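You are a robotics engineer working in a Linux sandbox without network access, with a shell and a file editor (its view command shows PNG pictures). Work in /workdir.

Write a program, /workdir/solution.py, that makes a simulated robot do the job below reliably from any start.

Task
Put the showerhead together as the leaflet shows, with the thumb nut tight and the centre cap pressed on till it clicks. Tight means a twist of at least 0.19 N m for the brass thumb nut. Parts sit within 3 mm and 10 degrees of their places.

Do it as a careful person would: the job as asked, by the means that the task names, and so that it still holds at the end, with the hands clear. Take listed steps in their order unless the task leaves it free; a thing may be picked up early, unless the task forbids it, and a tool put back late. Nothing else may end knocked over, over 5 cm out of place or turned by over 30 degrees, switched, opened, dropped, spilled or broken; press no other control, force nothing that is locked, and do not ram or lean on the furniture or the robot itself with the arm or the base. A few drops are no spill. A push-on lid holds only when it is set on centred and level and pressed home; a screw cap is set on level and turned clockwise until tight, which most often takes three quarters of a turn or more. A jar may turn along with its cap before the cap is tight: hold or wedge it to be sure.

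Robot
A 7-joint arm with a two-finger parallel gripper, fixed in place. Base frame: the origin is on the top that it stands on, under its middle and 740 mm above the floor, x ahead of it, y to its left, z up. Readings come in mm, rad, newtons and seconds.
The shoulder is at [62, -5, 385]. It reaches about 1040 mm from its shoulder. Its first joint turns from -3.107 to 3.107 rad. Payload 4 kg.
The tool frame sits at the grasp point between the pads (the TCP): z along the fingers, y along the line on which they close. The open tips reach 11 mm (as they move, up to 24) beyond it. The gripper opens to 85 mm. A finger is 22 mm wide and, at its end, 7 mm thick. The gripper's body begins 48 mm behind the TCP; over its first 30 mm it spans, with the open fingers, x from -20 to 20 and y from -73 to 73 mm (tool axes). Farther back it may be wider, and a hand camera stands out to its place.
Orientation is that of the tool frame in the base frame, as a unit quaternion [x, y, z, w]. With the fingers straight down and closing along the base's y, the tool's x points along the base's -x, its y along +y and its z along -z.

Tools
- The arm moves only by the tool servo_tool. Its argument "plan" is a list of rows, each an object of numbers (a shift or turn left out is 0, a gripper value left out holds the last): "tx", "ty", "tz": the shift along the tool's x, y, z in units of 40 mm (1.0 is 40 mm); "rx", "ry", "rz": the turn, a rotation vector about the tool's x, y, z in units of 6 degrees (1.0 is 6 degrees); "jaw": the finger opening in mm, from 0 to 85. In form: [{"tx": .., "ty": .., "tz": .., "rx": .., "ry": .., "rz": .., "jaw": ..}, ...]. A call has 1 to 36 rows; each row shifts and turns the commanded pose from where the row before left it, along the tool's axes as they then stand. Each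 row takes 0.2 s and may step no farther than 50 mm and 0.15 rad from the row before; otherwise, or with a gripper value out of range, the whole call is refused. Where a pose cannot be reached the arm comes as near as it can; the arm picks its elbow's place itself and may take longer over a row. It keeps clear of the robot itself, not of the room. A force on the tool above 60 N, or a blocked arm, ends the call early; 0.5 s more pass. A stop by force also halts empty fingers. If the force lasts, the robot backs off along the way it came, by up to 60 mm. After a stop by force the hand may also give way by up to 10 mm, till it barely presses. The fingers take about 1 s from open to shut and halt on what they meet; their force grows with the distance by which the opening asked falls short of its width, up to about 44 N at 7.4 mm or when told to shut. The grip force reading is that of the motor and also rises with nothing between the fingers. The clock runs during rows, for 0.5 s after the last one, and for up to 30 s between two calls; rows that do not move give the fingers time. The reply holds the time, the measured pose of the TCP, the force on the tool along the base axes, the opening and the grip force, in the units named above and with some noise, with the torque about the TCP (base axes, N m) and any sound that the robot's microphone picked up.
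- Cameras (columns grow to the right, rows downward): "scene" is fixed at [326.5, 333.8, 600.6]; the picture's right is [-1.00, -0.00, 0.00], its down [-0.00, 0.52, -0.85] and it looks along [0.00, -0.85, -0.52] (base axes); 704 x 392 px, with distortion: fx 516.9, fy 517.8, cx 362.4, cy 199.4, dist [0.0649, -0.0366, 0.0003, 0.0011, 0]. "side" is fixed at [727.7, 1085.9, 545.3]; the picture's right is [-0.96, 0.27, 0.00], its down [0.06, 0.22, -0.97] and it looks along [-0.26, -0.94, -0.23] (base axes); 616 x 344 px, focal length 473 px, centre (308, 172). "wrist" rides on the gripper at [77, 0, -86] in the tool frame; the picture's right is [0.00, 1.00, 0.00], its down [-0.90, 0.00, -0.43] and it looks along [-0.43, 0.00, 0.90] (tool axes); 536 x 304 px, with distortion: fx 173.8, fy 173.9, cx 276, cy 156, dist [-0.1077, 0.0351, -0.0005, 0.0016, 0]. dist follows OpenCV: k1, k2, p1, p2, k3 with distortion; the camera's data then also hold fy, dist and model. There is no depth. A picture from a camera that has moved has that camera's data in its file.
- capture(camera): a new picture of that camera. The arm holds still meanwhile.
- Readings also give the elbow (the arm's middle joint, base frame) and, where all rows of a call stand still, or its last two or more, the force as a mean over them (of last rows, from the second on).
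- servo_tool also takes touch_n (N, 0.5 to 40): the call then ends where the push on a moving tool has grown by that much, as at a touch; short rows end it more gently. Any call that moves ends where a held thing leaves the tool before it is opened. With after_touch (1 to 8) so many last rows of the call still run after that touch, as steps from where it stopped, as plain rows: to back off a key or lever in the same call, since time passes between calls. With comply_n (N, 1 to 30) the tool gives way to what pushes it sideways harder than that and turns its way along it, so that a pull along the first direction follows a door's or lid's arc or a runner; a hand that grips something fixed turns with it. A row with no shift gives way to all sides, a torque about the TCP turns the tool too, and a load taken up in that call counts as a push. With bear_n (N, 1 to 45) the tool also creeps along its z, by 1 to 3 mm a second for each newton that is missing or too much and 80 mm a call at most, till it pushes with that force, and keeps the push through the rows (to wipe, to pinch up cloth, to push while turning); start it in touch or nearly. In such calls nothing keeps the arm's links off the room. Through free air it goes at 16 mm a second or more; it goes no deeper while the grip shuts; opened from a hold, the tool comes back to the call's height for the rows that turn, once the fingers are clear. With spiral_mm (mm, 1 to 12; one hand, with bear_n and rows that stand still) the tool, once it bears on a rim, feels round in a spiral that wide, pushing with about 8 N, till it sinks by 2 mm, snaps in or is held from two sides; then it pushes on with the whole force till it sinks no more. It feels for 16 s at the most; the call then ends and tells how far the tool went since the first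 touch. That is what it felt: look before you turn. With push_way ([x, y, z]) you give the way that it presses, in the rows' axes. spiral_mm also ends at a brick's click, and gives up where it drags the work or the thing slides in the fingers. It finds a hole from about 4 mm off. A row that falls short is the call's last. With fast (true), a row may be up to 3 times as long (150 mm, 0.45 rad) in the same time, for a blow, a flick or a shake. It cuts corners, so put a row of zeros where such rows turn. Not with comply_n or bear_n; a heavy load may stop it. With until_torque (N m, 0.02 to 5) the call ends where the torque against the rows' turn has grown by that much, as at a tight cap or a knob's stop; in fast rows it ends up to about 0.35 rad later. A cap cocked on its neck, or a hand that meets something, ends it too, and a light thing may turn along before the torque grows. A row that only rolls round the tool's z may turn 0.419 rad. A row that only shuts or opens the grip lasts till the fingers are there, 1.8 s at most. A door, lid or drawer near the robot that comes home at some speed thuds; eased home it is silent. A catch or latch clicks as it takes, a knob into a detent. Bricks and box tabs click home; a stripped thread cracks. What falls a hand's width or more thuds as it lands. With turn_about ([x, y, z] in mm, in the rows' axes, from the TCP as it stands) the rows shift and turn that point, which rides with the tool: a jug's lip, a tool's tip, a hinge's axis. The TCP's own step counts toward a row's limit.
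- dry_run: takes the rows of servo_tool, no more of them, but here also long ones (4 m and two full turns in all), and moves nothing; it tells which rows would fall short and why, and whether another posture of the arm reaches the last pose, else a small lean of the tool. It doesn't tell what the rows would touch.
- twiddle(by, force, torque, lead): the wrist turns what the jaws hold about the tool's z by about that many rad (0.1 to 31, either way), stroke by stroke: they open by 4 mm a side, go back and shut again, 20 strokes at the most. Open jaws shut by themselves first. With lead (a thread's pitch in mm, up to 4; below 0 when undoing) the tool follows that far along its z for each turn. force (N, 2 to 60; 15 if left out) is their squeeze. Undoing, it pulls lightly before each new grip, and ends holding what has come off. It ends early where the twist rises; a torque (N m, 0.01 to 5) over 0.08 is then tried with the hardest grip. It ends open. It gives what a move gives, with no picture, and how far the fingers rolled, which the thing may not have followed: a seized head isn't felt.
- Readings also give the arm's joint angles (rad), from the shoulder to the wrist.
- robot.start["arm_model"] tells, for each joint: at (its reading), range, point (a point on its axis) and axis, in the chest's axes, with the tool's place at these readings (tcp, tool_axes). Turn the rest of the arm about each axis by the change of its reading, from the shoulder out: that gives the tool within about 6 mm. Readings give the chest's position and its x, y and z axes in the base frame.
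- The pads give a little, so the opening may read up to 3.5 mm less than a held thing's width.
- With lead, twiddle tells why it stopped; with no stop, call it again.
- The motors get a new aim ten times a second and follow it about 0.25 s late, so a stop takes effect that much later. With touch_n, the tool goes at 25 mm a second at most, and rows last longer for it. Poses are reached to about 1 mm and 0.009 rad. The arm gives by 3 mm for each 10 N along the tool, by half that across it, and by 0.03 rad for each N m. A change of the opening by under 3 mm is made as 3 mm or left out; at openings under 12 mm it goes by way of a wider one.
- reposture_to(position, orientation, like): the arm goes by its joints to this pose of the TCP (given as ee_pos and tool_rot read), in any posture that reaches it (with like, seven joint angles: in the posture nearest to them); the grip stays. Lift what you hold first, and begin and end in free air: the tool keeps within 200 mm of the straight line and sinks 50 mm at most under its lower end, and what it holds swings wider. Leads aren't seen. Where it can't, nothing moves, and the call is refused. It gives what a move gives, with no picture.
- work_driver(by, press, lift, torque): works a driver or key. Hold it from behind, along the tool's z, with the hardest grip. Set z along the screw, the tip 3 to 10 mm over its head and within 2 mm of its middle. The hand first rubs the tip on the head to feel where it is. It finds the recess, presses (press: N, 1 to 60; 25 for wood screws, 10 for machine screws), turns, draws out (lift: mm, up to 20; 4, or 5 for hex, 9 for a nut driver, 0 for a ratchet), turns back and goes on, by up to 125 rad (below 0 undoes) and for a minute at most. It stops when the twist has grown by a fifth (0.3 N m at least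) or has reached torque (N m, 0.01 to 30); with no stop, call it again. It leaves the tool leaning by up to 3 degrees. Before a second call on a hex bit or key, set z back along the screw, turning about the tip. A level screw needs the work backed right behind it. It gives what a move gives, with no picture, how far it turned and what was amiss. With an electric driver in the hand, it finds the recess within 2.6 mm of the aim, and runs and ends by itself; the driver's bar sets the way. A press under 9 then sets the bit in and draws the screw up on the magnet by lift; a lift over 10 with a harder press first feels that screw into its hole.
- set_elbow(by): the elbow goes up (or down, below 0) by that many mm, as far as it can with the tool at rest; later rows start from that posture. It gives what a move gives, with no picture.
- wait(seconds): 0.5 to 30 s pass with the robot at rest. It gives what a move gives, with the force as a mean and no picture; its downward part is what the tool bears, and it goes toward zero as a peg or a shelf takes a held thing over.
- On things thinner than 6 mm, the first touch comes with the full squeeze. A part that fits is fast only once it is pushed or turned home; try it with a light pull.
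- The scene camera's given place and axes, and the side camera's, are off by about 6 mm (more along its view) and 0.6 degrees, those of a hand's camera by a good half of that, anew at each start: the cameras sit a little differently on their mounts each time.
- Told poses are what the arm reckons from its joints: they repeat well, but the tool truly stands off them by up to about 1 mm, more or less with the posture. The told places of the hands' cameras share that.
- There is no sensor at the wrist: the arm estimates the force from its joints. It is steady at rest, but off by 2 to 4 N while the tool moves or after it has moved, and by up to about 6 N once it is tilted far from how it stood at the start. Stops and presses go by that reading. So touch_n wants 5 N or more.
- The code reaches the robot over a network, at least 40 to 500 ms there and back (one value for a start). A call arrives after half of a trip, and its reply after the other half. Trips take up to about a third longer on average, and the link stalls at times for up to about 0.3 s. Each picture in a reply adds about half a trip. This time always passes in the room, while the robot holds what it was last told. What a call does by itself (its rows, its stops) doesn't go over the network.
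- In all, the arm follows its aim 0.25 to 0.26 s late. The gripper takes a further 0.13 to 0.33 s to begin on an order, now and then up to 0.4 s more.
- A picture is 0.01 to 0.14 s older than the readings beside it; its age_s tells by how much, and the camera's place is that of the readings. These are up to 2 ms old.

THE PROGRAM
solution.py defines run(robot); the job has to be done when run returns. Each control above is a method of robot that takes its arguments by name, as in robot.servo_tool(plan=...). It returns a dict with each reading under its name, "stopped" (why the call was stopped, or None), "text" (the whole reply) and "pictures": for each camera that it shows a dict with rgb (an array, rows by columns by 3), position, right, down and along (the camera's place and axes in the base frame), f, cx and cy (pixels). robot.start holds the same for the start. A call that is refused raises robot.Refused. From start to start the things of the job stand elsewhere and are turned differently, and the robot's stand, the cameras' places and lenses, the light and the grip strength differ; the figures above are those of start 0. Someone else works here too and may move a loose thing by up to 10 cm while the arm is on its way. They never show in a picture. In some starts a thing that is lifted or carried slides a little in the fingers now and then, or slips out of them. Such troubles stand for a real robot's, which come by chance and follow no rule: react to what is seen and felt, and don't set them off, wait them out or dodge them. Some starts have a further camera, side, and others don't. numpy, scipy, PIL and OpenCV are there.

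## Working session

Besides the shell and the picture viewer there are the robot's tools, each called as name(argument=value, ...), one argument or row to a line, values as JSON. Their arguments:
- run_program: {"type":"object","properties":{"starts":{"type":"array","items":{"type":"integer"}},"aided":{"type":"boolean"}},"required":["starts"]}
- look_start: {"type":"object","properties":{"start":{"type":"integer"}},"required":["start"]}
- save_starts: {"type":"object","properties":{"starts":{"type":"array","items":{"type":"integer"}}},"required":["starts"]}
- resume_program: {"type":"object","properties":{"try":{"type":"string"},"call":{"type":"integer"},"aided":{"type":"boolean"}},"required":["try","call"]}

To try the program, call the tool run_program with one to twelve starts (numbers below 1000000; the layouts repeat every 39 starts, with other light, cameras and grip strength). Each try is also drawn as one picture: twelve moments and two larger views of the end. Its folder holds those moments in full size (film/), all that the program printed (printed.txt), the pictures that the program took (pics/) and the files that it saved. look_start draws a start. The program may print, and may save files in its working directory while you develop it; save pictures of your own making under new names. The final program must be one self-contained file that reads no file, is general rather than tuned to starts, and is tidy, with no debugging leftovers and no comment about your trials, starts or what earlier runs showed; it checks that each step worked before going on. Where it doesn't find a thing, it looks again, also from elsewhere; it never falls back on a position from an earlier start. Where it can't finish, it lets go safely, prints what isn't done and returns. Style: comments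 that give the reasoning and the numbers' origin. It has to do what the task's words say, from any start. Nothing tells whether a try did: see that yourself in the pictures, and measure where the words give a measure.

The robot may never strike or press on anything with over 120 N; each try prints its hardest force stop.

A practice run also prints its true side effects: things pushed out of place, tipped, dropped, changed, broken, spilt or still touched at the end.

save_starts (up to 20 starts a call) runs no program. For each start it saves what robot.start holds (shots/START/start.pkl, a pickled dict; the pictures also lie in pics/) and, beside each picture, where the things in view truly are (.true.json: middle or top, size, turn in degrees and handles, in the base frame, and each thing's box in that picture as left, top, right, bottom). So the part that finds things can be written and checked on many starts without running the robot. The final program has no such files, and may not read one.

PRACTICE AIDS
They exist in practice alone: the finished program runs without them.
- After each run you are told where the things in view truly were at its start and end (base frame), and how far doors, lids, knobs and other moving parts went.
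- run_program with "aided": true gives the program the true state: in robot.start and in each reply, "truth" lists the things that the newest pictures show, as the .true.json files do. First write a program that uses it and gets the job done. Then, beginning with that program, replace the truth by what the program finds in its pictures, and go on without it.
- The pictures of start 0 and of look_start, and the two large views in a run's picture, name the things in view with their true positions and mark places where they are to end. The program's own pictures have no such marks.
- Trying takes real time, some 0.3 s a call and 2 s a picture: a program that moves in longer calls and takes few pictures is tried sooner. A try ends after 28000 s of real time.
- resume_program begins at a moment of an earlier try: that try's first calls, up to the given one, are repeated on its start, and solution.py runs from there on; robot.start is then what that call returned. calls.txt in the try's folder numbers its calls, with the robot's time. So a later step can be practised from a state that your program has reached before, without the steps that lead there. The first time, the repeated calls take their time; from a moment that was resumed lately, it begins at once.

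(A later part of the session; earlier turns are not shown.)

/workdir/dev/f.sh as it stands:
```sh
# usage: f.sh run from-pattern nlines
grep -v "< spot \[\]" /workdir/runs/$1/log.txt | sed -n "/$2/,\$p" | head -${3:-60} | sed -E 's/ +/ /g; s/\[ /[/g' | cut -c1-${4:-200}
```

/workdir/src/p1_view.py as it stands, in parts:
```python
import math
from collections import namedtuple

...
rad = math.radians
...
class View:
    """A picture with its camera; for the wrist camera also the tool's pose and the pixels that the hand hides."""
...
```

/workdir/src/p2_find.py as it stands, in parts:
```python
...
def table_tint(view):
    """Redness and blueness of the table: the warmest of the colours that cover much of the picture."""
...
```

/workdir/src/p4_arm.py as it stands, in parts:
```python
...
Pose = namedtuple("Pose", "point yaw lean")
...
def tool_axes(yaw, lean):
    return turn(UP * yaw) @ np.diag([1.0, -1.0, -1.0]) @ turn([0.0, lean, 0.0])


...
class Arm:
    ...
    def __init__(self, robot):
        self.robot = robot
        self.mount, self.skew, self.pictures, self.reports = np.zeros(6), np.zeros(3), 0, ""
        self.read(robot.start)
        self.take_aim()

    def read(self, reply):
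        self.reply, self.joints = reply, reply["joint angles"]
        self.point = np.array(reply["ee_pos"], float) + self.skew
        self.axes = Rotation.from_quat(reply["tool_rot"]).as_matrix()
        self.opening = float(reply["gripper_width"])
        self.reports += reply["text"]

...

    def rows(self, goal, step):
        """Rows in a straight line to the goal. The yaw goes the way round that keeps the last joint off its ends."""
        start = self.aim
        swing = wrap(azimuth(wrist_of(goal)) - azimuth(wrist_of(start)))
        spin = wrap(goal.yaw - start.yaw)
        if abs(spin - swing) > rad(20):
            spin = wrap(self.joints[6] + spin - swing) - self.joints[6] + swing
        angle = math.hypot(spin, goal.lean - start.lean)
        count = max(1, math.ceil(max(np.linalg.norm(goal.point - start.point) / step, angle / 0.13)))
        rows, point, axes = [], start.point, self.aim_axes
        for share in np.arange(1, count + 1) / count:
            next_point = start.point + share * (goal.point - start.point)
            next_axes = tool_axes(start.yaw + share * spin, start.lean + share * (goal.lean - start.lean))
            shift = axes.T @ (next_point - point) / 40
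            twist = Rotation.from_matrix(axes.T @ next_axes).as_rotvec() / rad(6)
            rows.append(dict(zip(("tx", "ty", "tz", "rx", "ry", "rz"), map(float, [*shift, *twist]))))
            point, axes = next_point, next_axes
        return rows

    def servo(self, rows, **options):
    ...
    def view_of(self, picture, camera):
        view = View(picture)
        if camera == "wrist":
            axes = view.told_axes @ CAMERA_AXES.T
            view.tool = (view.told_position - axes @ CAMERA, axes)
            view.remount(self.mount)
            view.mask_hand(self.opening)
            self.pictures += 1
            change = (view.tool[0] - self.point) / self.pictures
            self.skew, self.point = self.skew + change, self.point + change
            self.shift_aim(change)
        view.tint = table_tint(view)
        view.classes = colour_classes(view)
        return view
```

```bash
cd /workdir && cp -r src src_c4 && python3 - <<'E'
import re
def sub(path, old, new, count=1):
    s=open(path).read(); assert s.count(old)>=1, (path, old); open(path,'w').write(s.replace(old,new,count))
# --- arm: route, running median of tints
sub('src/p4_arm.py','''        self.mount, self.skew, self.pictures, self.reports = np.zeros(6), np.zeros(3), 0, ""
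''','''        self.mount, self.skew, self.reports, self.tints = np.zeros(6), np.zeros(3), "", defaultdict(list)
''')
sub('src/p1_view.py','from collections import namedtuple','from collections import defaultdict, namedtuple')
sub('src/p4_arm.py','''    def rows(self, goal, step):
        """Rows in a straight line to the goal. The yaw goes the way round that keeps the last joint off its ends."""''','''    def route(self, goal, step):
        """Poses in a straight line to the goal. The yaw goes the way round that keeps the last joint off its ends."""''')
sub('src/p4_arm.py','''        rows, point, axes = [], start.point, self.aim_axes
        for share in np.arange(1, count + 1) / count:
            next_point = start.point + share * (goal.point - start.point)
            next_axes = tool_axes(start.yaw + share * spin, start.lean + share * (goal.lean - start.lean))
            shift = axes.T @ (next_point - point) / 40
            twist = Rotation.from_matrix(axes.T @ next_axes).as_rotvec() / rad(6)
            rows.append(dict(zip(("tx", "ty", "tz", "rx", "ry", "rz"), map(float, [*shift, *twist]))))
            point, axes = next_point, next_axes
        return rows
''','''        return [Pose(start.point + share * (goal.point - start.point), start.yaw + share * spin,
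                     start.lean + share * (goal.lean - start.lean)) for share in np.arange(1, count + 1) / count]

    def rows(self, goal, step):
        rows, point, axes = [], self.aim.point, self.aim_axes
        for pose in self.route(goal, step):
            next_axes = tool_axes(pose.yaw, pose.lean)
            shift = axes.T @ (pose.point - point) / 40
            twist = Rotation.from_matrix(axes.T @ next_axes).as_rotvec() / rad(6)
            rows.append(dict(zip(("tx", "ty", "tz", "rx", "ry", "rz"), map(float, [*shift, *twist]))))
            point, axes = pose.point, next_axes
        return rows
''')
sub('src/p4_arm.py','''        view = View(picture)
        if camera == "wrist":''','''        view, tints = View(picture), self.tints[camera]
        if camera == "wrist":''')
sub('src/p4_arm.py','''            self.pictures += 1
            change = (view.tool[0] - self.point) / self.pictures
''','''            change = (view.tool[0] - self.point) / (len(tints) + 1)
''')
sub('src/p4_arm.py','''        view.tint = table_tint(view)
''','''        # A camera keeps its colour cast, and a close picture may show little of the table.
        tints.append(table_tint(view))
        view.tint = np.median(tints, axis=0) if len(tints) > 2 else tints[-1]
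''')
E
sed -n 1,400p runs/023_start13/log.txt | grep -n "fit centre cap" ; sh dev/f.sh 023_start25 "> screw_down" 70 190
```

```text
 > screw_down 
 #217 t316 servo16 [210.45 -493.96 129.72] F [1.7 0.4 0.6] Tz -0.14 w 38.4 g 0.1 J3 -0.61 J7 1.41 e643 
 #218 t317 servo1 [211.25 -494.56 100.42] F [0.3 0.6 -0.7] Tz -0.02 w 38.4 g 0.0 J3 -0.57 J7 1.39 e627 
 #219 t319 servo3 [210.85 -494.36 99.72] F [0.6 0. -0.5] Tz -0.12 w 25.6 g 18.0 J3 -0.57 J7 1.39 e627 
 #220 t320 servo1 [210.85 -494.36 99.72] F [0.3 0.6 1.9] Tz -0.13 w 25.6 g 17.7 J3 -0.57 J7 1.39 e627 
 #221 t321 servo10 [211.05 -494.56 99.62] F [0.6 0.1 1.5] Tz -0.01 w 25.6 g 17.3 J3 -0.36 J7 1.07 e644 {'until_torque': 0.2} ['stopped in row 3: the torque grew by the amount asked; c=m']
 #222 t323 servo3 [211.05 -494.56 99.62] F [0.8 -0.3 0.6] Tz -0.02 w 37.7 g 0.0 J3 -0.36 J7 1.07 e644 
 #223 t324 servo4 [210.85 -494.26 99.72] F [0. 0.1 0.6] Tz -0.03 w 37.7 g 0.1 J3 -0.48 J7 1.47 e635 
 #224 t326 servo3 [210.75 -494.46 99.82] F [-0.2 0. 1. ] Tz -0.06 w 25.6 g 25.9 J3 -0.48 J7 1.47 e635 
 #225 t327 servo1 [210.75 -494.46 99.82] F [-0.2 0.8 3.1] Tz -0.06 w 25.6 g 25.9 J3 -0.48 J7 1.47 e635 
 #226 t337 servo36 [210.95 -494.66 99.32] F [0.5 0.3 2.3] Tz -0.04 w 25.6 g 25.5 J3 0.42 J7 -1.23 e644 {'until_torque': 0.3} 
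 #227 t338 servo3 [210.95 -494.56 99.22] F [1.3 -0.3 0.3] Tz 0.08 w 25.6 g 26.1 J3 0.50 J7 -1.46 e638 {'until_torque': 0.3} 
 #228 t340 servo3 [210.95 -494.66 99.32] F [1.6 -0.2 0.3] Tz 0.1 w 38.4 g 0.1 J3 0.49 J7 -1.46 e638 
 #229 t344 servo10 [210.65 -494.46 98.72] F [1.4 1. 0.6] Tz 0.16 w 38.4 g 0.0 J3 -0.59 J7 1.38 e625 
 #230 t344 servo1 [210.65 -494.36 100.02] F [1.8 0.5 0.4] Tz 0.13 w 38.4 g 0.0 J3 -0.59 J7 1.38 e626 
 #231 t346 servo3 [210.75 -494.56 100.02] F [2.1 0.5 0.5] Tz 0.15 w 25.2 g 17.7 J3 -0.59 J7 1.38 e626 
 #232 t347 servo1 [210.75 -494.56 100.02] F [1.8 0.9 2.8] Tz 0.14 w 25.2 g 17.8 J3 -0.59 J7 1.38 e626 
 #233 t351 servo10 [211.05 -494.66 99.12] F [0.1 -0.5 0.6] Tz -0.19 w 25.2 g 17.4 J3 0.65 J7 -1.33 e624 {'until_torque': 0.2} 
 #234 t352 servo3 [211.05 -494.66 99.12] F [0. -1.3 0.7] Tz -0.13 w 38.4 g 0.0 J3 0.65 J7 -1.33 e624 
 #235 t356 servo10 [211.05 -495.26 99.92] F [1.1 0.6 -0.8] Tz -0.02 w 38.4 g 0.1 J3 -0.46 J7 1.49 e636 
 #236 t357 servo1 [211.45 -494.66 100.22] F [0.8 0.2 -0.5] Tz 0.09 w 38.4 g 0.2 J3 -0.46 J7 1.49 e637 
 #237 t358 servo3 [211.25 -494.36 100.12] F [0.4 3.1 0.8] Tz 0.07 w 26.0 g 17.6 J3 -0.46 J7 1.49 e637 
 #238 t359 servo1 [211.25 -494.36 100.12] F [0.4 3.4 2.5] Tz 0.06 w 26.0 g 17.3 J3 -0.46 J7 1.49 e637 
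 #239 t363 servo10 [211.05 -494.66 99.52] F [0.2 0.6 0.7] Tz -0.06 w 25.6 g 17.7 J3 0.84 J7 -1.22 e600 {'until_torque': 0.2} 
 #240 t365 servo3 [211.05 -494.66 99.52] F [0.7 -0.7 -0.2] Tz -0.03 w 37.9 g 0.0 J3 0.84 J7 -1.21 e601 
 #241 t368 servo10 [211.25 -495.76 98.52] F [0.1 -0.4 -0.2] Tz -0.07 w 37.9 g 0.1 J3 -0.37 J7 1.56 e642 
 #242 t369 servo1 [211.15 -495.16 100.02] F [0.2 -0.5 -0.2] Tz -0.07 w 37.9 g 0.0 J3 -0.37 J7 1.56 e643 
 #243 t371 servo3 [210.85 -494.66 100.22] F [0.5 -0.3 -0.1] Tz -0.04 w 26.0 g 17.5 J3 -0.37 J7 1.56 e643 
 #244 t372 servo1 [210.85 -494.66 100.22] F [0.2 0.3 2.2] Tz -0.04 w 26.0 g 17.7 J3 -0.37 J7 1.56 e643 
 #245 t374 servo10 [211.15 -494.76 99.72] F [0.9 0.4 1.5] Tz 0.12 w 26.0 g 17.3 J3 0.23 J7 -0.18 e652 {'until_torque': 0.2} ['stopped in row 7: the torque grew by the amount asked; c=m']
 #246 t376 servo3 [211.15 -494.76 99.72] F [0.8 0.4 1. ] Tz 0.15 w 37.9 g 0.0 J3 0.23 J7 -0.18 e652 
 #247 t380 servo18 [210.35 -494.96 99.32] F [-0.9 0.2 1.6] Tz -0.01 w 37.9 g 0.0 J3 -0.35 J7 1.58 e643 
 #248 t382 servo3 [210.35 -494.86 99.32] F [-1.5 0.8 1.8] Tz 0.0 w 25.2 g 25.0 J3 -0.35 J7 1.58 e643 
 #249 t383 servo1 [210.35 -494.86 99.32] F [-2.9 2.2 4.3] Tz 0.0 w 25.2 g 25.5 J3 -0.35 J7 1.58 e643 
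 #250 t392 servo36 [211.45 -494.56 98.62] F [3.6 -1.5 -0.1] Tz 0.01 w 25.2 g 26.0 J3 0.56 J7 -1.11 e633 {'until_torque': 0.3} 
 #251 t393 servo3 [211.45 -494.66 98.62] F [4.6 -0.7 0.7] Tz -0.03 w 25.2 g 26.0 J3 0.63 J7 -1.35 e627 {'until_torque': 0.3} 
 #252 t395 servo3 [210.75 -494.46 98.52] F [1.9 -0.3 0.3] Tz 0.04 w 38.4 g 0.0 J3 0.63 J7 -1.35 e627 
 #253 t399 servo10 [210.65 -494.16 98.22] F [-0.9 1.2 0.5] Tz -0.16 w 38.4 g 0.0 J3 -0.45 J7 1.50 e637 
 #254 t400 servo1 [211.85 -494.36 99.52] F [-1.2 1.3 0.2] Tz -0.13 w 38.4 g 0.0 J3 -0.45 J7 1.50 e638 
 #255 t402 servo3 [210.65 -494.36 99.52] F [-3.6 1.6 0.9] Tz -0.13 w 26.0 g 17.2 J3 -0.45 J7 1.50 e638 
 #256 t402 servo1 [210.65 -494.36 99.52] F [-3.4 1.9 0.7] Tz -0.14 w 26.0 g 17.4 J3 -0.45 J7 1.50 e638 
 #257 t404 servo10 [210.95 -494.56 99.32] F [0.6 -1.8 2.4] Tz -0.02 w 26.0 g 17.2 J3 -0.30 J7 1.15 e647 {'until_torque': 0.2} ['stopped in row 2: the torque grew by the amount asked; c=m']
 #258 t405 servo3 [210.85 -494.56 99.32] F [1.3 -2.1 2. ] Tz 0.0 w 37.9 g 0.0 J3 -0.30 J7 1.15 e647 
 #259 t407 servo4 [210.65 -494.06 99.62] F [0.5 -0.7 0.5] Tz 0.04 w 37.9 g 0.1 J3 -0.41 J7 1.52 e640 
 #260 t409 servo3 [210.85 -494.36 99.52] F [0.5 -0.4 0.5] Tz 0.04 w 25.6 g 25.5 J3 -0.41 J7 1.52 e640 
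 #261 t410 servo1 [210.85 -494.36 99.52] F [0.3 0.4 2.9] Tz 0.04 w 25.6 g 26.1 J3 -0.41 J7 1.52 e640 
 #262 t419 servo36 [211.15 -494.66 99.02] F [1.1 0.2 1.2] Tz 0.24 w 25.6 g 25.9 J3 0.50 J7 -1.17 e638 {'until_torque': 0.3} 
 #263 t421 servo3 [211.15 -494.56 99.02] F [1.2 -0.4 0.7] Tz 0.17 w 25.6 g 26.2 J3 0.57 J7 -1.40 e632 {'until_torque': 0.3} 
 #264 t422 servo3 [211.15 -494.66 99.02] F [1.3 0.6 0.9] Tz 0.14 w 37.9 g 0.1 J3 0.57 J7 -1.40 e632 
 #265 t426 servo10 [211.05 -494.36 99.32] F [0.8 -0.2 0.3] Tz 0.09 w 37.7 g 0.0 J3 -0.55 J7 1.41 e628 
 #266 t427 servo1 [211.05 -495.36 100.22] F [1.1 -0.8 0.6] Tz 0.06 w 37.9 g 0.0 J3 -0.55 J7 1.41 e628 
 #267 t429 servo3 [210.55 -494.56 100.32] F [-0.6 0.4 1.3] Tz 0.04 w 26.0 g 17.6 J3 -0.55 J7 1.41 e629 
 #268 t429 servo1 [210.55 -494.56 100.32] F [-1. 1.2 3.4] Tz 0.05 w 26.0 g 17.7 J3 -0.55 J7 1.41 e629 
 #269 t433 servo10 [211.45 -494.56 99.52] F [0.2 1. 3.2] Tz 0.12 w 26.0 g 17.7 J3 0.77 J7 -1.26 e610 {'until_torque': 0.2} 
 #270 t435 servo3 [211.45 -494.66 98.52] F [0.5 -0.5 0.6] Tz 0.07 w 37.9 g 0.1 J3 0.77 J7 -1.26 e609 
 #271 t438 servo10 [210.65 -494.36 98.92] F [-0.3 -0.2 0.5] Tz 0.16 w 37.9 g 0.0 J3 -0.43 J7 1.51 e639 
 #272 t439 servo1 [211.05 -493.96 100.12] F [-0.3 -0.6 0.1] Tz 0.05 w 37.9 g 0.2 J3 -0.43 J7 1.51 e640 
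 #273 t441 servo3 [211.05 -494.16 100.12] F [-0.4 -1. 0.4] Tz 0.08 w 25.2 g 17.6 J3 -0.44 J7 1.51 e639 
 #274 t442 servo1 [211.05 -494.16 100.12] F [-0.8 -0.4 2.9] Tz 0.11 w 25.2 g 17.6 J3 -0.43 J7 1.51 e639 
 #275 t446 servo10 [210.85 -494.56 99.32] F [0.3 0.1 3.9] Tz 0.16 w 25.2 g 17.7 J3 0.85 J7 -1.21 e599 {'until_torque': 0.2} 
 #276 t448 servo3 [211.05 -494.46 98.52] F [0.5 0.8 0.9] Tz 0.11 w 38.4 g 0.1 J3 0.85 J7 -1.21 e599 
 #277 t451 servo10 [210.95 -494.16 98.72] F [0.7 0.2 0.3] Tz 0.23 w 38.4 g 0.0 J3 -0.41 J7 1.53 e640 
 #278 t452 servo1 [211.05 -494.46 99.72] F [0.8 0. 0.2] Tz 0.2 w 38.4 g 0.0 J3 -0.41 J7 1.53 e641 
 #279 t454 servo3 [210.95 -494.36 99.72] F [0.7 2.5 0.9] Tz 0.18 w 25.6 g 17.5 J3 -0.41 J7 1.53 e640 
 #280 t455 servo1 [210.95 -494.36 99.72] F [0.5 1.4 2.5] Tz 0.19 w 25.6 g 17.3 J3 -0.41 J7 1.53 e641 
 #281 t459 servo10 [211.15 -494.66 99.22] F [-0.5 0.5 0.8] Tz -0.05 w 25.6 g 17.0 J3 0.82 J7 -1.22 e602 {'until_torque': 0.2} 
 #282 t460 servo3 [211.15 -494.66 99.22] F [0. -0.3 0.8] Tz -0.02 w 37.9 g 0.0 J3 0.82 J7 -1.22 e602 
 #283 t464 servo10 [210.95 -494.66 98.52] F [1.5 -1. 1.1] Tz 0.08 w 37.9 g 0.0 J3 -0.38 J7 1.55 e642 
 #284 t465 servo1 [210.65 -494.96 99.42] F [1.9 -1. 0.8] Tz 0.03 w 37.9 g 0.1 J3 -0.38 J7 1.55 e642 
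 #285 t467 servo3 [210.45 -494.66 99.42] F [1.8 -1.3 1. ] Tz 0.06 w 26.0 g 17.3 J3 -0.38 J7 1.55 e642 
```

```bash
cd /workdir && python3 dev/s.py 020 023; sh dev/f.sh 023_start25 "> fit centre\|> fit.*cap" 60 170
```

```text
== 020_start0 The showerhead is put together.
   limi: G G 33.0 33.0 top+49.6 | seal: G 37.9 37.9 top+43.0 | roto: G 50.2 50.2 top+59.9 | cham: G 43.4 43.4 top+64.0 | mat: G 64.1 64.1 top+67.6 | plat: G4 68.0 68.0 top+71.7 | nut: c c G-4 79.5 79.5 screwT top+81.5 | cap: G 88.7 <snap> 82.8 top+96.1
== 020_start13 ^^^^^^^^^^^
  File "solution.py", line 555, in move
    raise Miss("the arm does not reach its pose")
<run_path>.Miss: the arm does not reach its pose
   limi: G 32.7 32.7 top+49.8 | seal: c c c c c c c c c c c c c c c c c c c c c c c c !seal could not be fitted! CRASH
== 020_start14 Stopped: the spray chamber is not home. Not fitted: spray chamber, nozzle mat, face plate, thumb nut, centre cap.
   limi: G 33.3 33.3 top+49.8 | seal: G 36.8 36.8 top+42.9 | roto: G 50.4 50.4 top+60.0 | cham: G 52.5 40.8 top+69.3 !spray chamber is not home!
== 020_start9  = (end - start) / np.linalg.norm(end - start)
Stopped: the nozzle mat could not be fitted. Not fitted: nozzle mat, face plate, thumb nut, centre cap.
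   limi: G-4 33.4 33.4 top+50.3 | seal: G 36.6 36.6 top+43.2 | roto: G 50.0 50.0 top+60.2 | cham: G-16 inh(-3.0,0.3,0.8 t0) inh(-2.9,-0.0,1.8 t0) 43.2 43.2 top+64.2 | mat: G LEFT#129 ! tool)! G G G !nozzle mat could not be fitted!
== 023_start13 The showerhead is put together.
   #1 t11 repos0 [508.51 -42.47 359.99] F [1.8 0.6 0.1] Tz -0.07 w 85.2 g 0.0 J3 -0.01 J7 0.00 e776
   limi: G 31.7 top-0.7 | seal: G 37.5 top-0.1 | roto: G 50.2 top-0.7 | cham: G28 51.6 52.5 42.9 top-0.5 | mat: G 69.5 69.9 69.2 69.6 69.6 69.6 69.6 70.7 69.6 70.2 69.7 69.8 69.3 69.7 70.1 top-0.6 | plat: G 69.0 top-0.4 | nut: G 79.2 screwT top-0.6 | cap: G LEFT#336 ! tool)! G inh(-1.1,0.1,0.0 t180) inh(-0.9,-0.1,-0.3 t180) 88.6 88.6 88.5 88.5 88.5 88.3 88.5 88.3 88.5 top+5.5 top+5.5 top+5.2 top+5.5 top-7.9 G <snap> 82.6 top-0.9
== 023_start25 The showerhead is put together.
   limi: G20 31.4 top-0.5 | seal: G !seal slipped out! top-0.2 | roto: G 49.9 top-0.6 | cham: G 42.9 top-0.2 | mat: G4 63.6 top-0.5 | plat: G16 68.3 top-0.2 | nut: c c G <thud> LEFT#193 ! tool)! G 79.4 screwT top-0.2 | cap: G <snap> 83.3 top-0.5
== 023_start37 The showerhead is put together.
   limi: G 32.0 top-0.7 | seal: G 37.0 top-0.4 | roto: G8 50.0 top-0.9 | cham: G !spray chamber is not between fingers! G 42.8 top-0.5 | mat: G 69.3 69.7 63.9 top-0.6 | plat: !side))! G-4 69.1 top-0.6 | nut: G 79.1 screwT top-0.9 | cap: G 84.4 <snap> top-0.9
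== 023_start9 The showerhead is put together.
   limi: G 32.9 top-0.4 | seal: G inh(54.2,99.8,82.9 t0) 37.5 top-4.7 G 36.6 top-0.2 | roto: G !rotor is not between fingers! G 50.3 top-0.4 | cham: G-16 inh(-2.9,-0.2,0.8 t0) inh(-2.8,-1.6,1.2 t0) 43.4 top+0.0 | mat: G 68.6 69.7 63.7 top-0.2 | plat: G4 67.1 top-0.1 | nut: G 79.1 screwF top-0.4 screwT top-0.5 | cap: G <snap> 82.6 top-0.4
> fit centre cap 
 > fetch centre cap [] 
 > locate centre cap 
 < spot [[0.95,[-22.5 -442.5 9.1]],[0.50,[407.5 -712.5 9.1]],[0.41,[187.5 -872.5 9.1]]]
 < spot [[0.50,[70. -700. 9.1]],[0.35,[425. -720. 9.1]],[0.26,[185. -342.5 9.1]],[0.26,[172.5 -320. 9.1]]]
 < spot [[0.98,[-30. -437.5 9.1]],[0.45,[7.5 -102.5 9.1]],[0.37,[87.5 -52.5 9.1]],[0.33,[272.5 -530. 9.1]]]
 < spot [[0.97,[-20. -437.5 9.1]],[0.55,[432.5 -710. 9.1]],[0.43,[95. -745. 9.1]]]
 < spot [[0.98,[-20. -437.5 9.1]],[0.53,[-282.5 -645. 9.1]],[0.41,[27.5 -642.5 9.1]]]
 #309 t506 servo6 [211.05 -495.36 288.22] F [-0.2 0.8 -0.1] Tz -0.09 w 13.2 g 0.1 J3 -0.34 J7 1.29 e728 
 #310 t511 servo15 [-33.95 -459.76 291.62] F [1.1 -0.6 0.7] Tz 0.0 w 85.3 g 0.2 J3 0.18 J7 0.10 e757 
 #311 shot55 wrist truth [-20. -439. 0.] yaw -150.0 tilt 0
 < spot [[0.99,[-21.5 -438. 9.1]],[0.59,[47.5 -678. 9.1]],[0.48,[-167. -628.5 9.1]],[0.43,[-45.5 -544.5 9.1]]]
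 #312 t512 servo5 [-8.26 -362.06 150.63] F [1.1 -0.7 0.7] Tz 0.22 w 85.3 g 0.0 J3 0.11 J7 0.15 e740 
 #313 shot56 wrist truth [-20. -439. 0.] yaw -150.0 tilt 0
 < spot [[1.00,[-21.5 -438. 9.1]]]
 < fit_part Fit([-21.3 -438.35 0. ],1.00,0.12)
 < locate [[-21.3 -438.35 0. ],[view,view]]
 < choose_grip P([-21.3 -438.35 27.04],-100,0)
 #314 t514 servo2 [-21.46 -439.06 149.84] F [0.7 1.1 1.3] Tz -0.04 w 36.4 g 0.1 J3 0.13 J7 0.14 e714 
 #315 t516 servo2 [-21.06 -438.46 72.04] F [1.2 -0.6 2. ] Tz 0.21 w 36.4 g 0.0 J3 0.10 J7 0.17 e666 
 #316 shot57 wrist truth [-20. -439. 0.] yaw -150.0 tilt 0
 < fit_part Fit([-21.68 -440.5 -0. ],1.00,0.09)
 > grip centre cap [-21.3 -438.35 0. ] P([-21.3 -438.35 27.04],-100,0) 0.00 
 #317 t517 servo2 [-21.25 -438.16 48.34] F [1.1 -0.6 1.4] Tz 0.09 w 36.4 g 0.0 J3 0.09 J7 0.18 e649 
 #318 t518 servo5 [-21.25 -438.26 27.24] F [0.8 -1.3 0.6] Tz 0.22 w 36.4 g 0.2 J3 0.07 J7 0.18 e633 {'touch_n': 8.0} 
 #319 t520 servo3 [-21.15 -438.16 27.24] F [0.9 -1.4 0.5] Tz 0.22 w 23.7 g 25.8 J3 0.07 J7 0.18 e633 
 > see_held 
 #320 shot58 wrist truth [-20. -439. 0.] yaw -150.0 tilt 0 inhand [0.42 -1.27 0. ] skew [-0.85 0.54 -0.26]
 < fit_part Fit([-21.81 -441.17 0.33],0.76,0.23)
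 < see_held [[2.87 0.31 27.25],0.76]
 > bring 
 < placing_yaw 4.97
 #321 t521 servo2 [-21.25 -438.46 42.65] F [-0.1 -1.5 -0.9] Tz 0.12 w 23.7 g 25.8 J3 0.08 J7 0.18 e645 
 #322 t523 servo3 [-21.35 -438.26 125.35] F [0.4 0.3 0.6] Tz 0.13 w 23.7 g 25.4 J3 0.13 J7 0.16 e700 
 #323 t524 servo6 [150.35 -457.66 124.65] F [-0.8 0.6 0. ] Tz 0.0 w 23.7 g 25.8 J3 0.04 J7 0.11 e692 
 > check_hold 
 > see_held 
 #324 shot59 wrist truth [152. -459. 98.] yaw -125.0 tilt 0 inhand [1.6 -1.31 -0.6 ] skew [-0.85 0.54 -0.25]
 < fit_part Fit([152.96 -459. 98.01],0.38,0.34)
 < see_held [[1.55 -2.01 27.26],0.38]
 #325 t526 servo3 [211.25 -493.87 124.96] F [0.3 -0.8 0.7] Tz 0.09 w 23.7 g 25.7 J3 0.06 J7 0.02 e670 
 > lower 
 < placing_yaw 4.97
 > feel_down [210.86 -494.58 83.2 ] 4.97 1.80 
 #326 t527 servo1 [211.35 -493.67 125.26] F [0.5 -1.1 1.2] Tz 0.05 w 23.7 g 25.9 J3 0.05 J7 0.02 e671 
 #327 t529 servo6 [210.85 -494.17 110.56] F [1.6 -1.1 -0.6] Tz 0.05 w 23.7 g 26.0 J3 0.06 J7 0.02 e662 {'touch_n': 8.0} ['heard: snap', "stopped in row 6: touch; the comm
 < foot_height 83.32
 < feel_down 0.12
 #328 t531 servo8 [211.35 -495.27 106.96] F [-1.3 4.8 20.5] Tz 0.01 w 23.2 g 25.1 J3 0.05 J7 0.03 e660 {'touch_n': 22.0} 
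 > release 
 #329 t533 servo3 [211.35 -495.27 106.96] F [1.6 -0.9 0.6] Tz 0.05 w 33.6 g 0.0 J3 0.06 J7 0.03 e660 
 #330 t534 servo3 [210.45 -493.77 109.96] F [1.1 -0.6 -0.7] Tz -0.1 w 33.6 g 0.0 J3 0.05 J7 0.03 e662 
 #331 t535 servo1 [210.95 -493.87 131.36] F [0.2 -1. -0.3] Tz 0.03 w 33.6 g 0.1 J3 0.06 J7 0.03 e674 
 > feel_top centre cap 25.00 
 #332 t538 servo12 [210.55 -494.47 128.96] F [2.1 -0.9 1. ] Tz -0.04 w 0.0 g 20.5 J3 -0.32 J7 1.18 e664 
 #333 t540 servo6 [211.25 -494.57 119.86] F [-1.5 5.1 22.4] Tz 0.29 w 0.0 g 15.8 J3 -0.31 J7 1.17 e659 {'touch_n': 25.0} 
 #334 t541 servo1 [210.45 -494.17 135.86] F [-0.5 -1.3 1. ] Tz 0.15 w 0.0 g 21.6 J3 -0.32 J7 1.18 e668 
 < feel_top -0.49
> put_back 
 #335 t542 servo1 [210.75 -493.67 149.46] F [0.7 -0.6 0.3] Tz 0.11 w 0.0 g 21.4 J3 -0.33 J7 1.19 e675 
```

```bash
cd /workdir && for r in 020_start9 023_start13 023_start25; do grep -B7 -A3 "left the tool" runs/$r/log.txt | grep "^ *#" | sed -E 's/ +/ /g' | cut -c1-150 | head -7; echo; done; sh dev/f.sh 023_start9 "> grip seal" 16 150
```

```text
 #126 shot30 wrist truth [ 441. -542. 19.] yaw 177.0 tilt 2 inhand [-1.95 -0.62 1.01]
 #127 t179 servo3 [ 440.5 -543.7 59.4] F [ 0.5 -0.3 -0.8] Tz -0.16 w 57.1 g 12.5 J3 -0.44 J7 -0.58 e515 
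 #128 t180 servo2 [ 440.2 -543.8 114.3] F [ 0.4 0.1 -1.2] Tz -0.15 w 57.1 g 11.5 J3 -0.48 J7 -0.58 e545 
 #129 t181 servo7 [ 367.6 -376.9 115.2] F [0.5 0.6 0.2] Tz -0.08 w 50.8 g 0.0 J3 -0.48 J7 -0.75 e660 ['stopped in row 6: the held thing left the tool'
 #130 t183 servo3 [ 368. -376.7 115. ] F [ 1.9 -0.1 -0.5] Tz -0.05 w 60.9 g 0.0 J3 -0.48 J7 -0.75 e660 

 #334 shot45 wrist truth [666. 168. 0.] yaw 130.0 tilt 0 inhand [-0.54 0.56 -0. ] skew [ 0.38 0.41 -0.32]
 #335 t557 servo2 [665.68 168.61 42.68] F [ 1.5 2.2 -0.1] Tz -0.05 w 24.0 g 10.8 J3 -0.04 J7 -0.03 e553 
 #336 t558 servo3 [666.18 168.41 126.08] F [1.9 2.1 0.5] Tz -0.13 w 0.0 g 15.8 J3 -0.04 J7 -0.02 e601 ['stopped in row 3: the held thing left the tool
 #337 t559 servo1 [665.78 168.51 149.88] F [ 1. 1.7 -0.2] Tz -0.12 w 0.0 g 15.2 J3 -0.04 J7 -0.02 e613 

 #190 shot49 wrist truth [ 43. -426. 0.] yaw -56.0 tilt 0 inhand [-1.65 0.05 -0. ] skew [-0.85 0.55 -0.28]
 #191 t281 servo2 [ 41.95 -426.15 41.51] F [-0.4 1.2 -0.4] Tz -0.02 w 26.0 g 26.3 J3 0.17 J7 -1.59 e648 
 #192 t283 servo3 [ 41.55 -425.55 125.01] F [ 1.3 0.8 -1. ] Tz -0.23 w 26.0 g 25.7 J3 0.27 J7 -1.66 e704 
 #193 t284 servo18 [ 60.75 -430.75 124.31] F [ 1.2 -1.3 0.1] Tz -0.01 w 0.0 g 20.7 J3 0.18 J7 -1.41 e704 ['heard: thud', 'stopped in row 4: the held t
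 #194 t285 servo1 [ 61.15 -430.95 150.11] F [ 0.3 -0.8 0.1] Tz 0.08 w 0.0 g 20.8 J3 0.20 J7 -1.42 e719 

 > grip seal [369.81 -513.03 16. ] P([369.81 -513.03 40.75],-70,0) 0.00 
 #48 t73 servo2 [369.82 -512.91 56.77] F [1.5 -0.1 -0.7] Tz -0.04 w 24.5 g 0.1 J3 -0.06 J7 -0.24 e582 
 #49 t74 servo4 [369.92 -513.61 41.17] F [1.7 0.1 -0.1] Tz -0.14 w 24.5 g 0.1 J3 -0.08 J7 -0.26 e571 {'touch_n': 8.0} 
 #50 t76 servo3 [369.82 -513.61 41.07] F [1.8 0. -0.1] Tz -0.15 w 40.0 g 0.0 J3 -0.08 J7 -0.26 e571 
 > see_held 
 #51 shot15 wrist truth [370. -512. 16.] yaw 157.0 tilt 2 inhand [-0.9 -0.7 -0. ] skew [-0.38 -0.91 -0.33]
 < fit_part Fit([369.16 -513.06 15.95],0.48,0.23)
 < see_held [[-0.71 0.18 25.08],0.48]
 > bring 
 < placing_yaw 6.46
 #52 t77 servo2 [369.71 -513.01 56.27] F [2.3 0.4 -1.2] Tz -0.14 w 40.0 g 0.0 J3 -0.08 J7 -0.26 e582 
 #53 t78 servo3 [369.41 -512.81 122.47] F [1.7 -0.3 -1.9] Tz -0.12 w 38.8 g 0.2 J3 -0.08 J7 -0.25 e621 
 #54 t81 servo11 [301.61 -422.91 123.77] F [1. 0.5 -0.8] Tz 0.0 w 38.4 g 0.1 J3 -0.43 J7 0.81 e669 
 > check_hold 
 > see_held 
 #55 shot16 wrist truth [372. -512. 16.] yaw 157.0 tilt 0 inhand [54.18 99.84 82.88] skew [-0.39 -0.91 -0.33]
```

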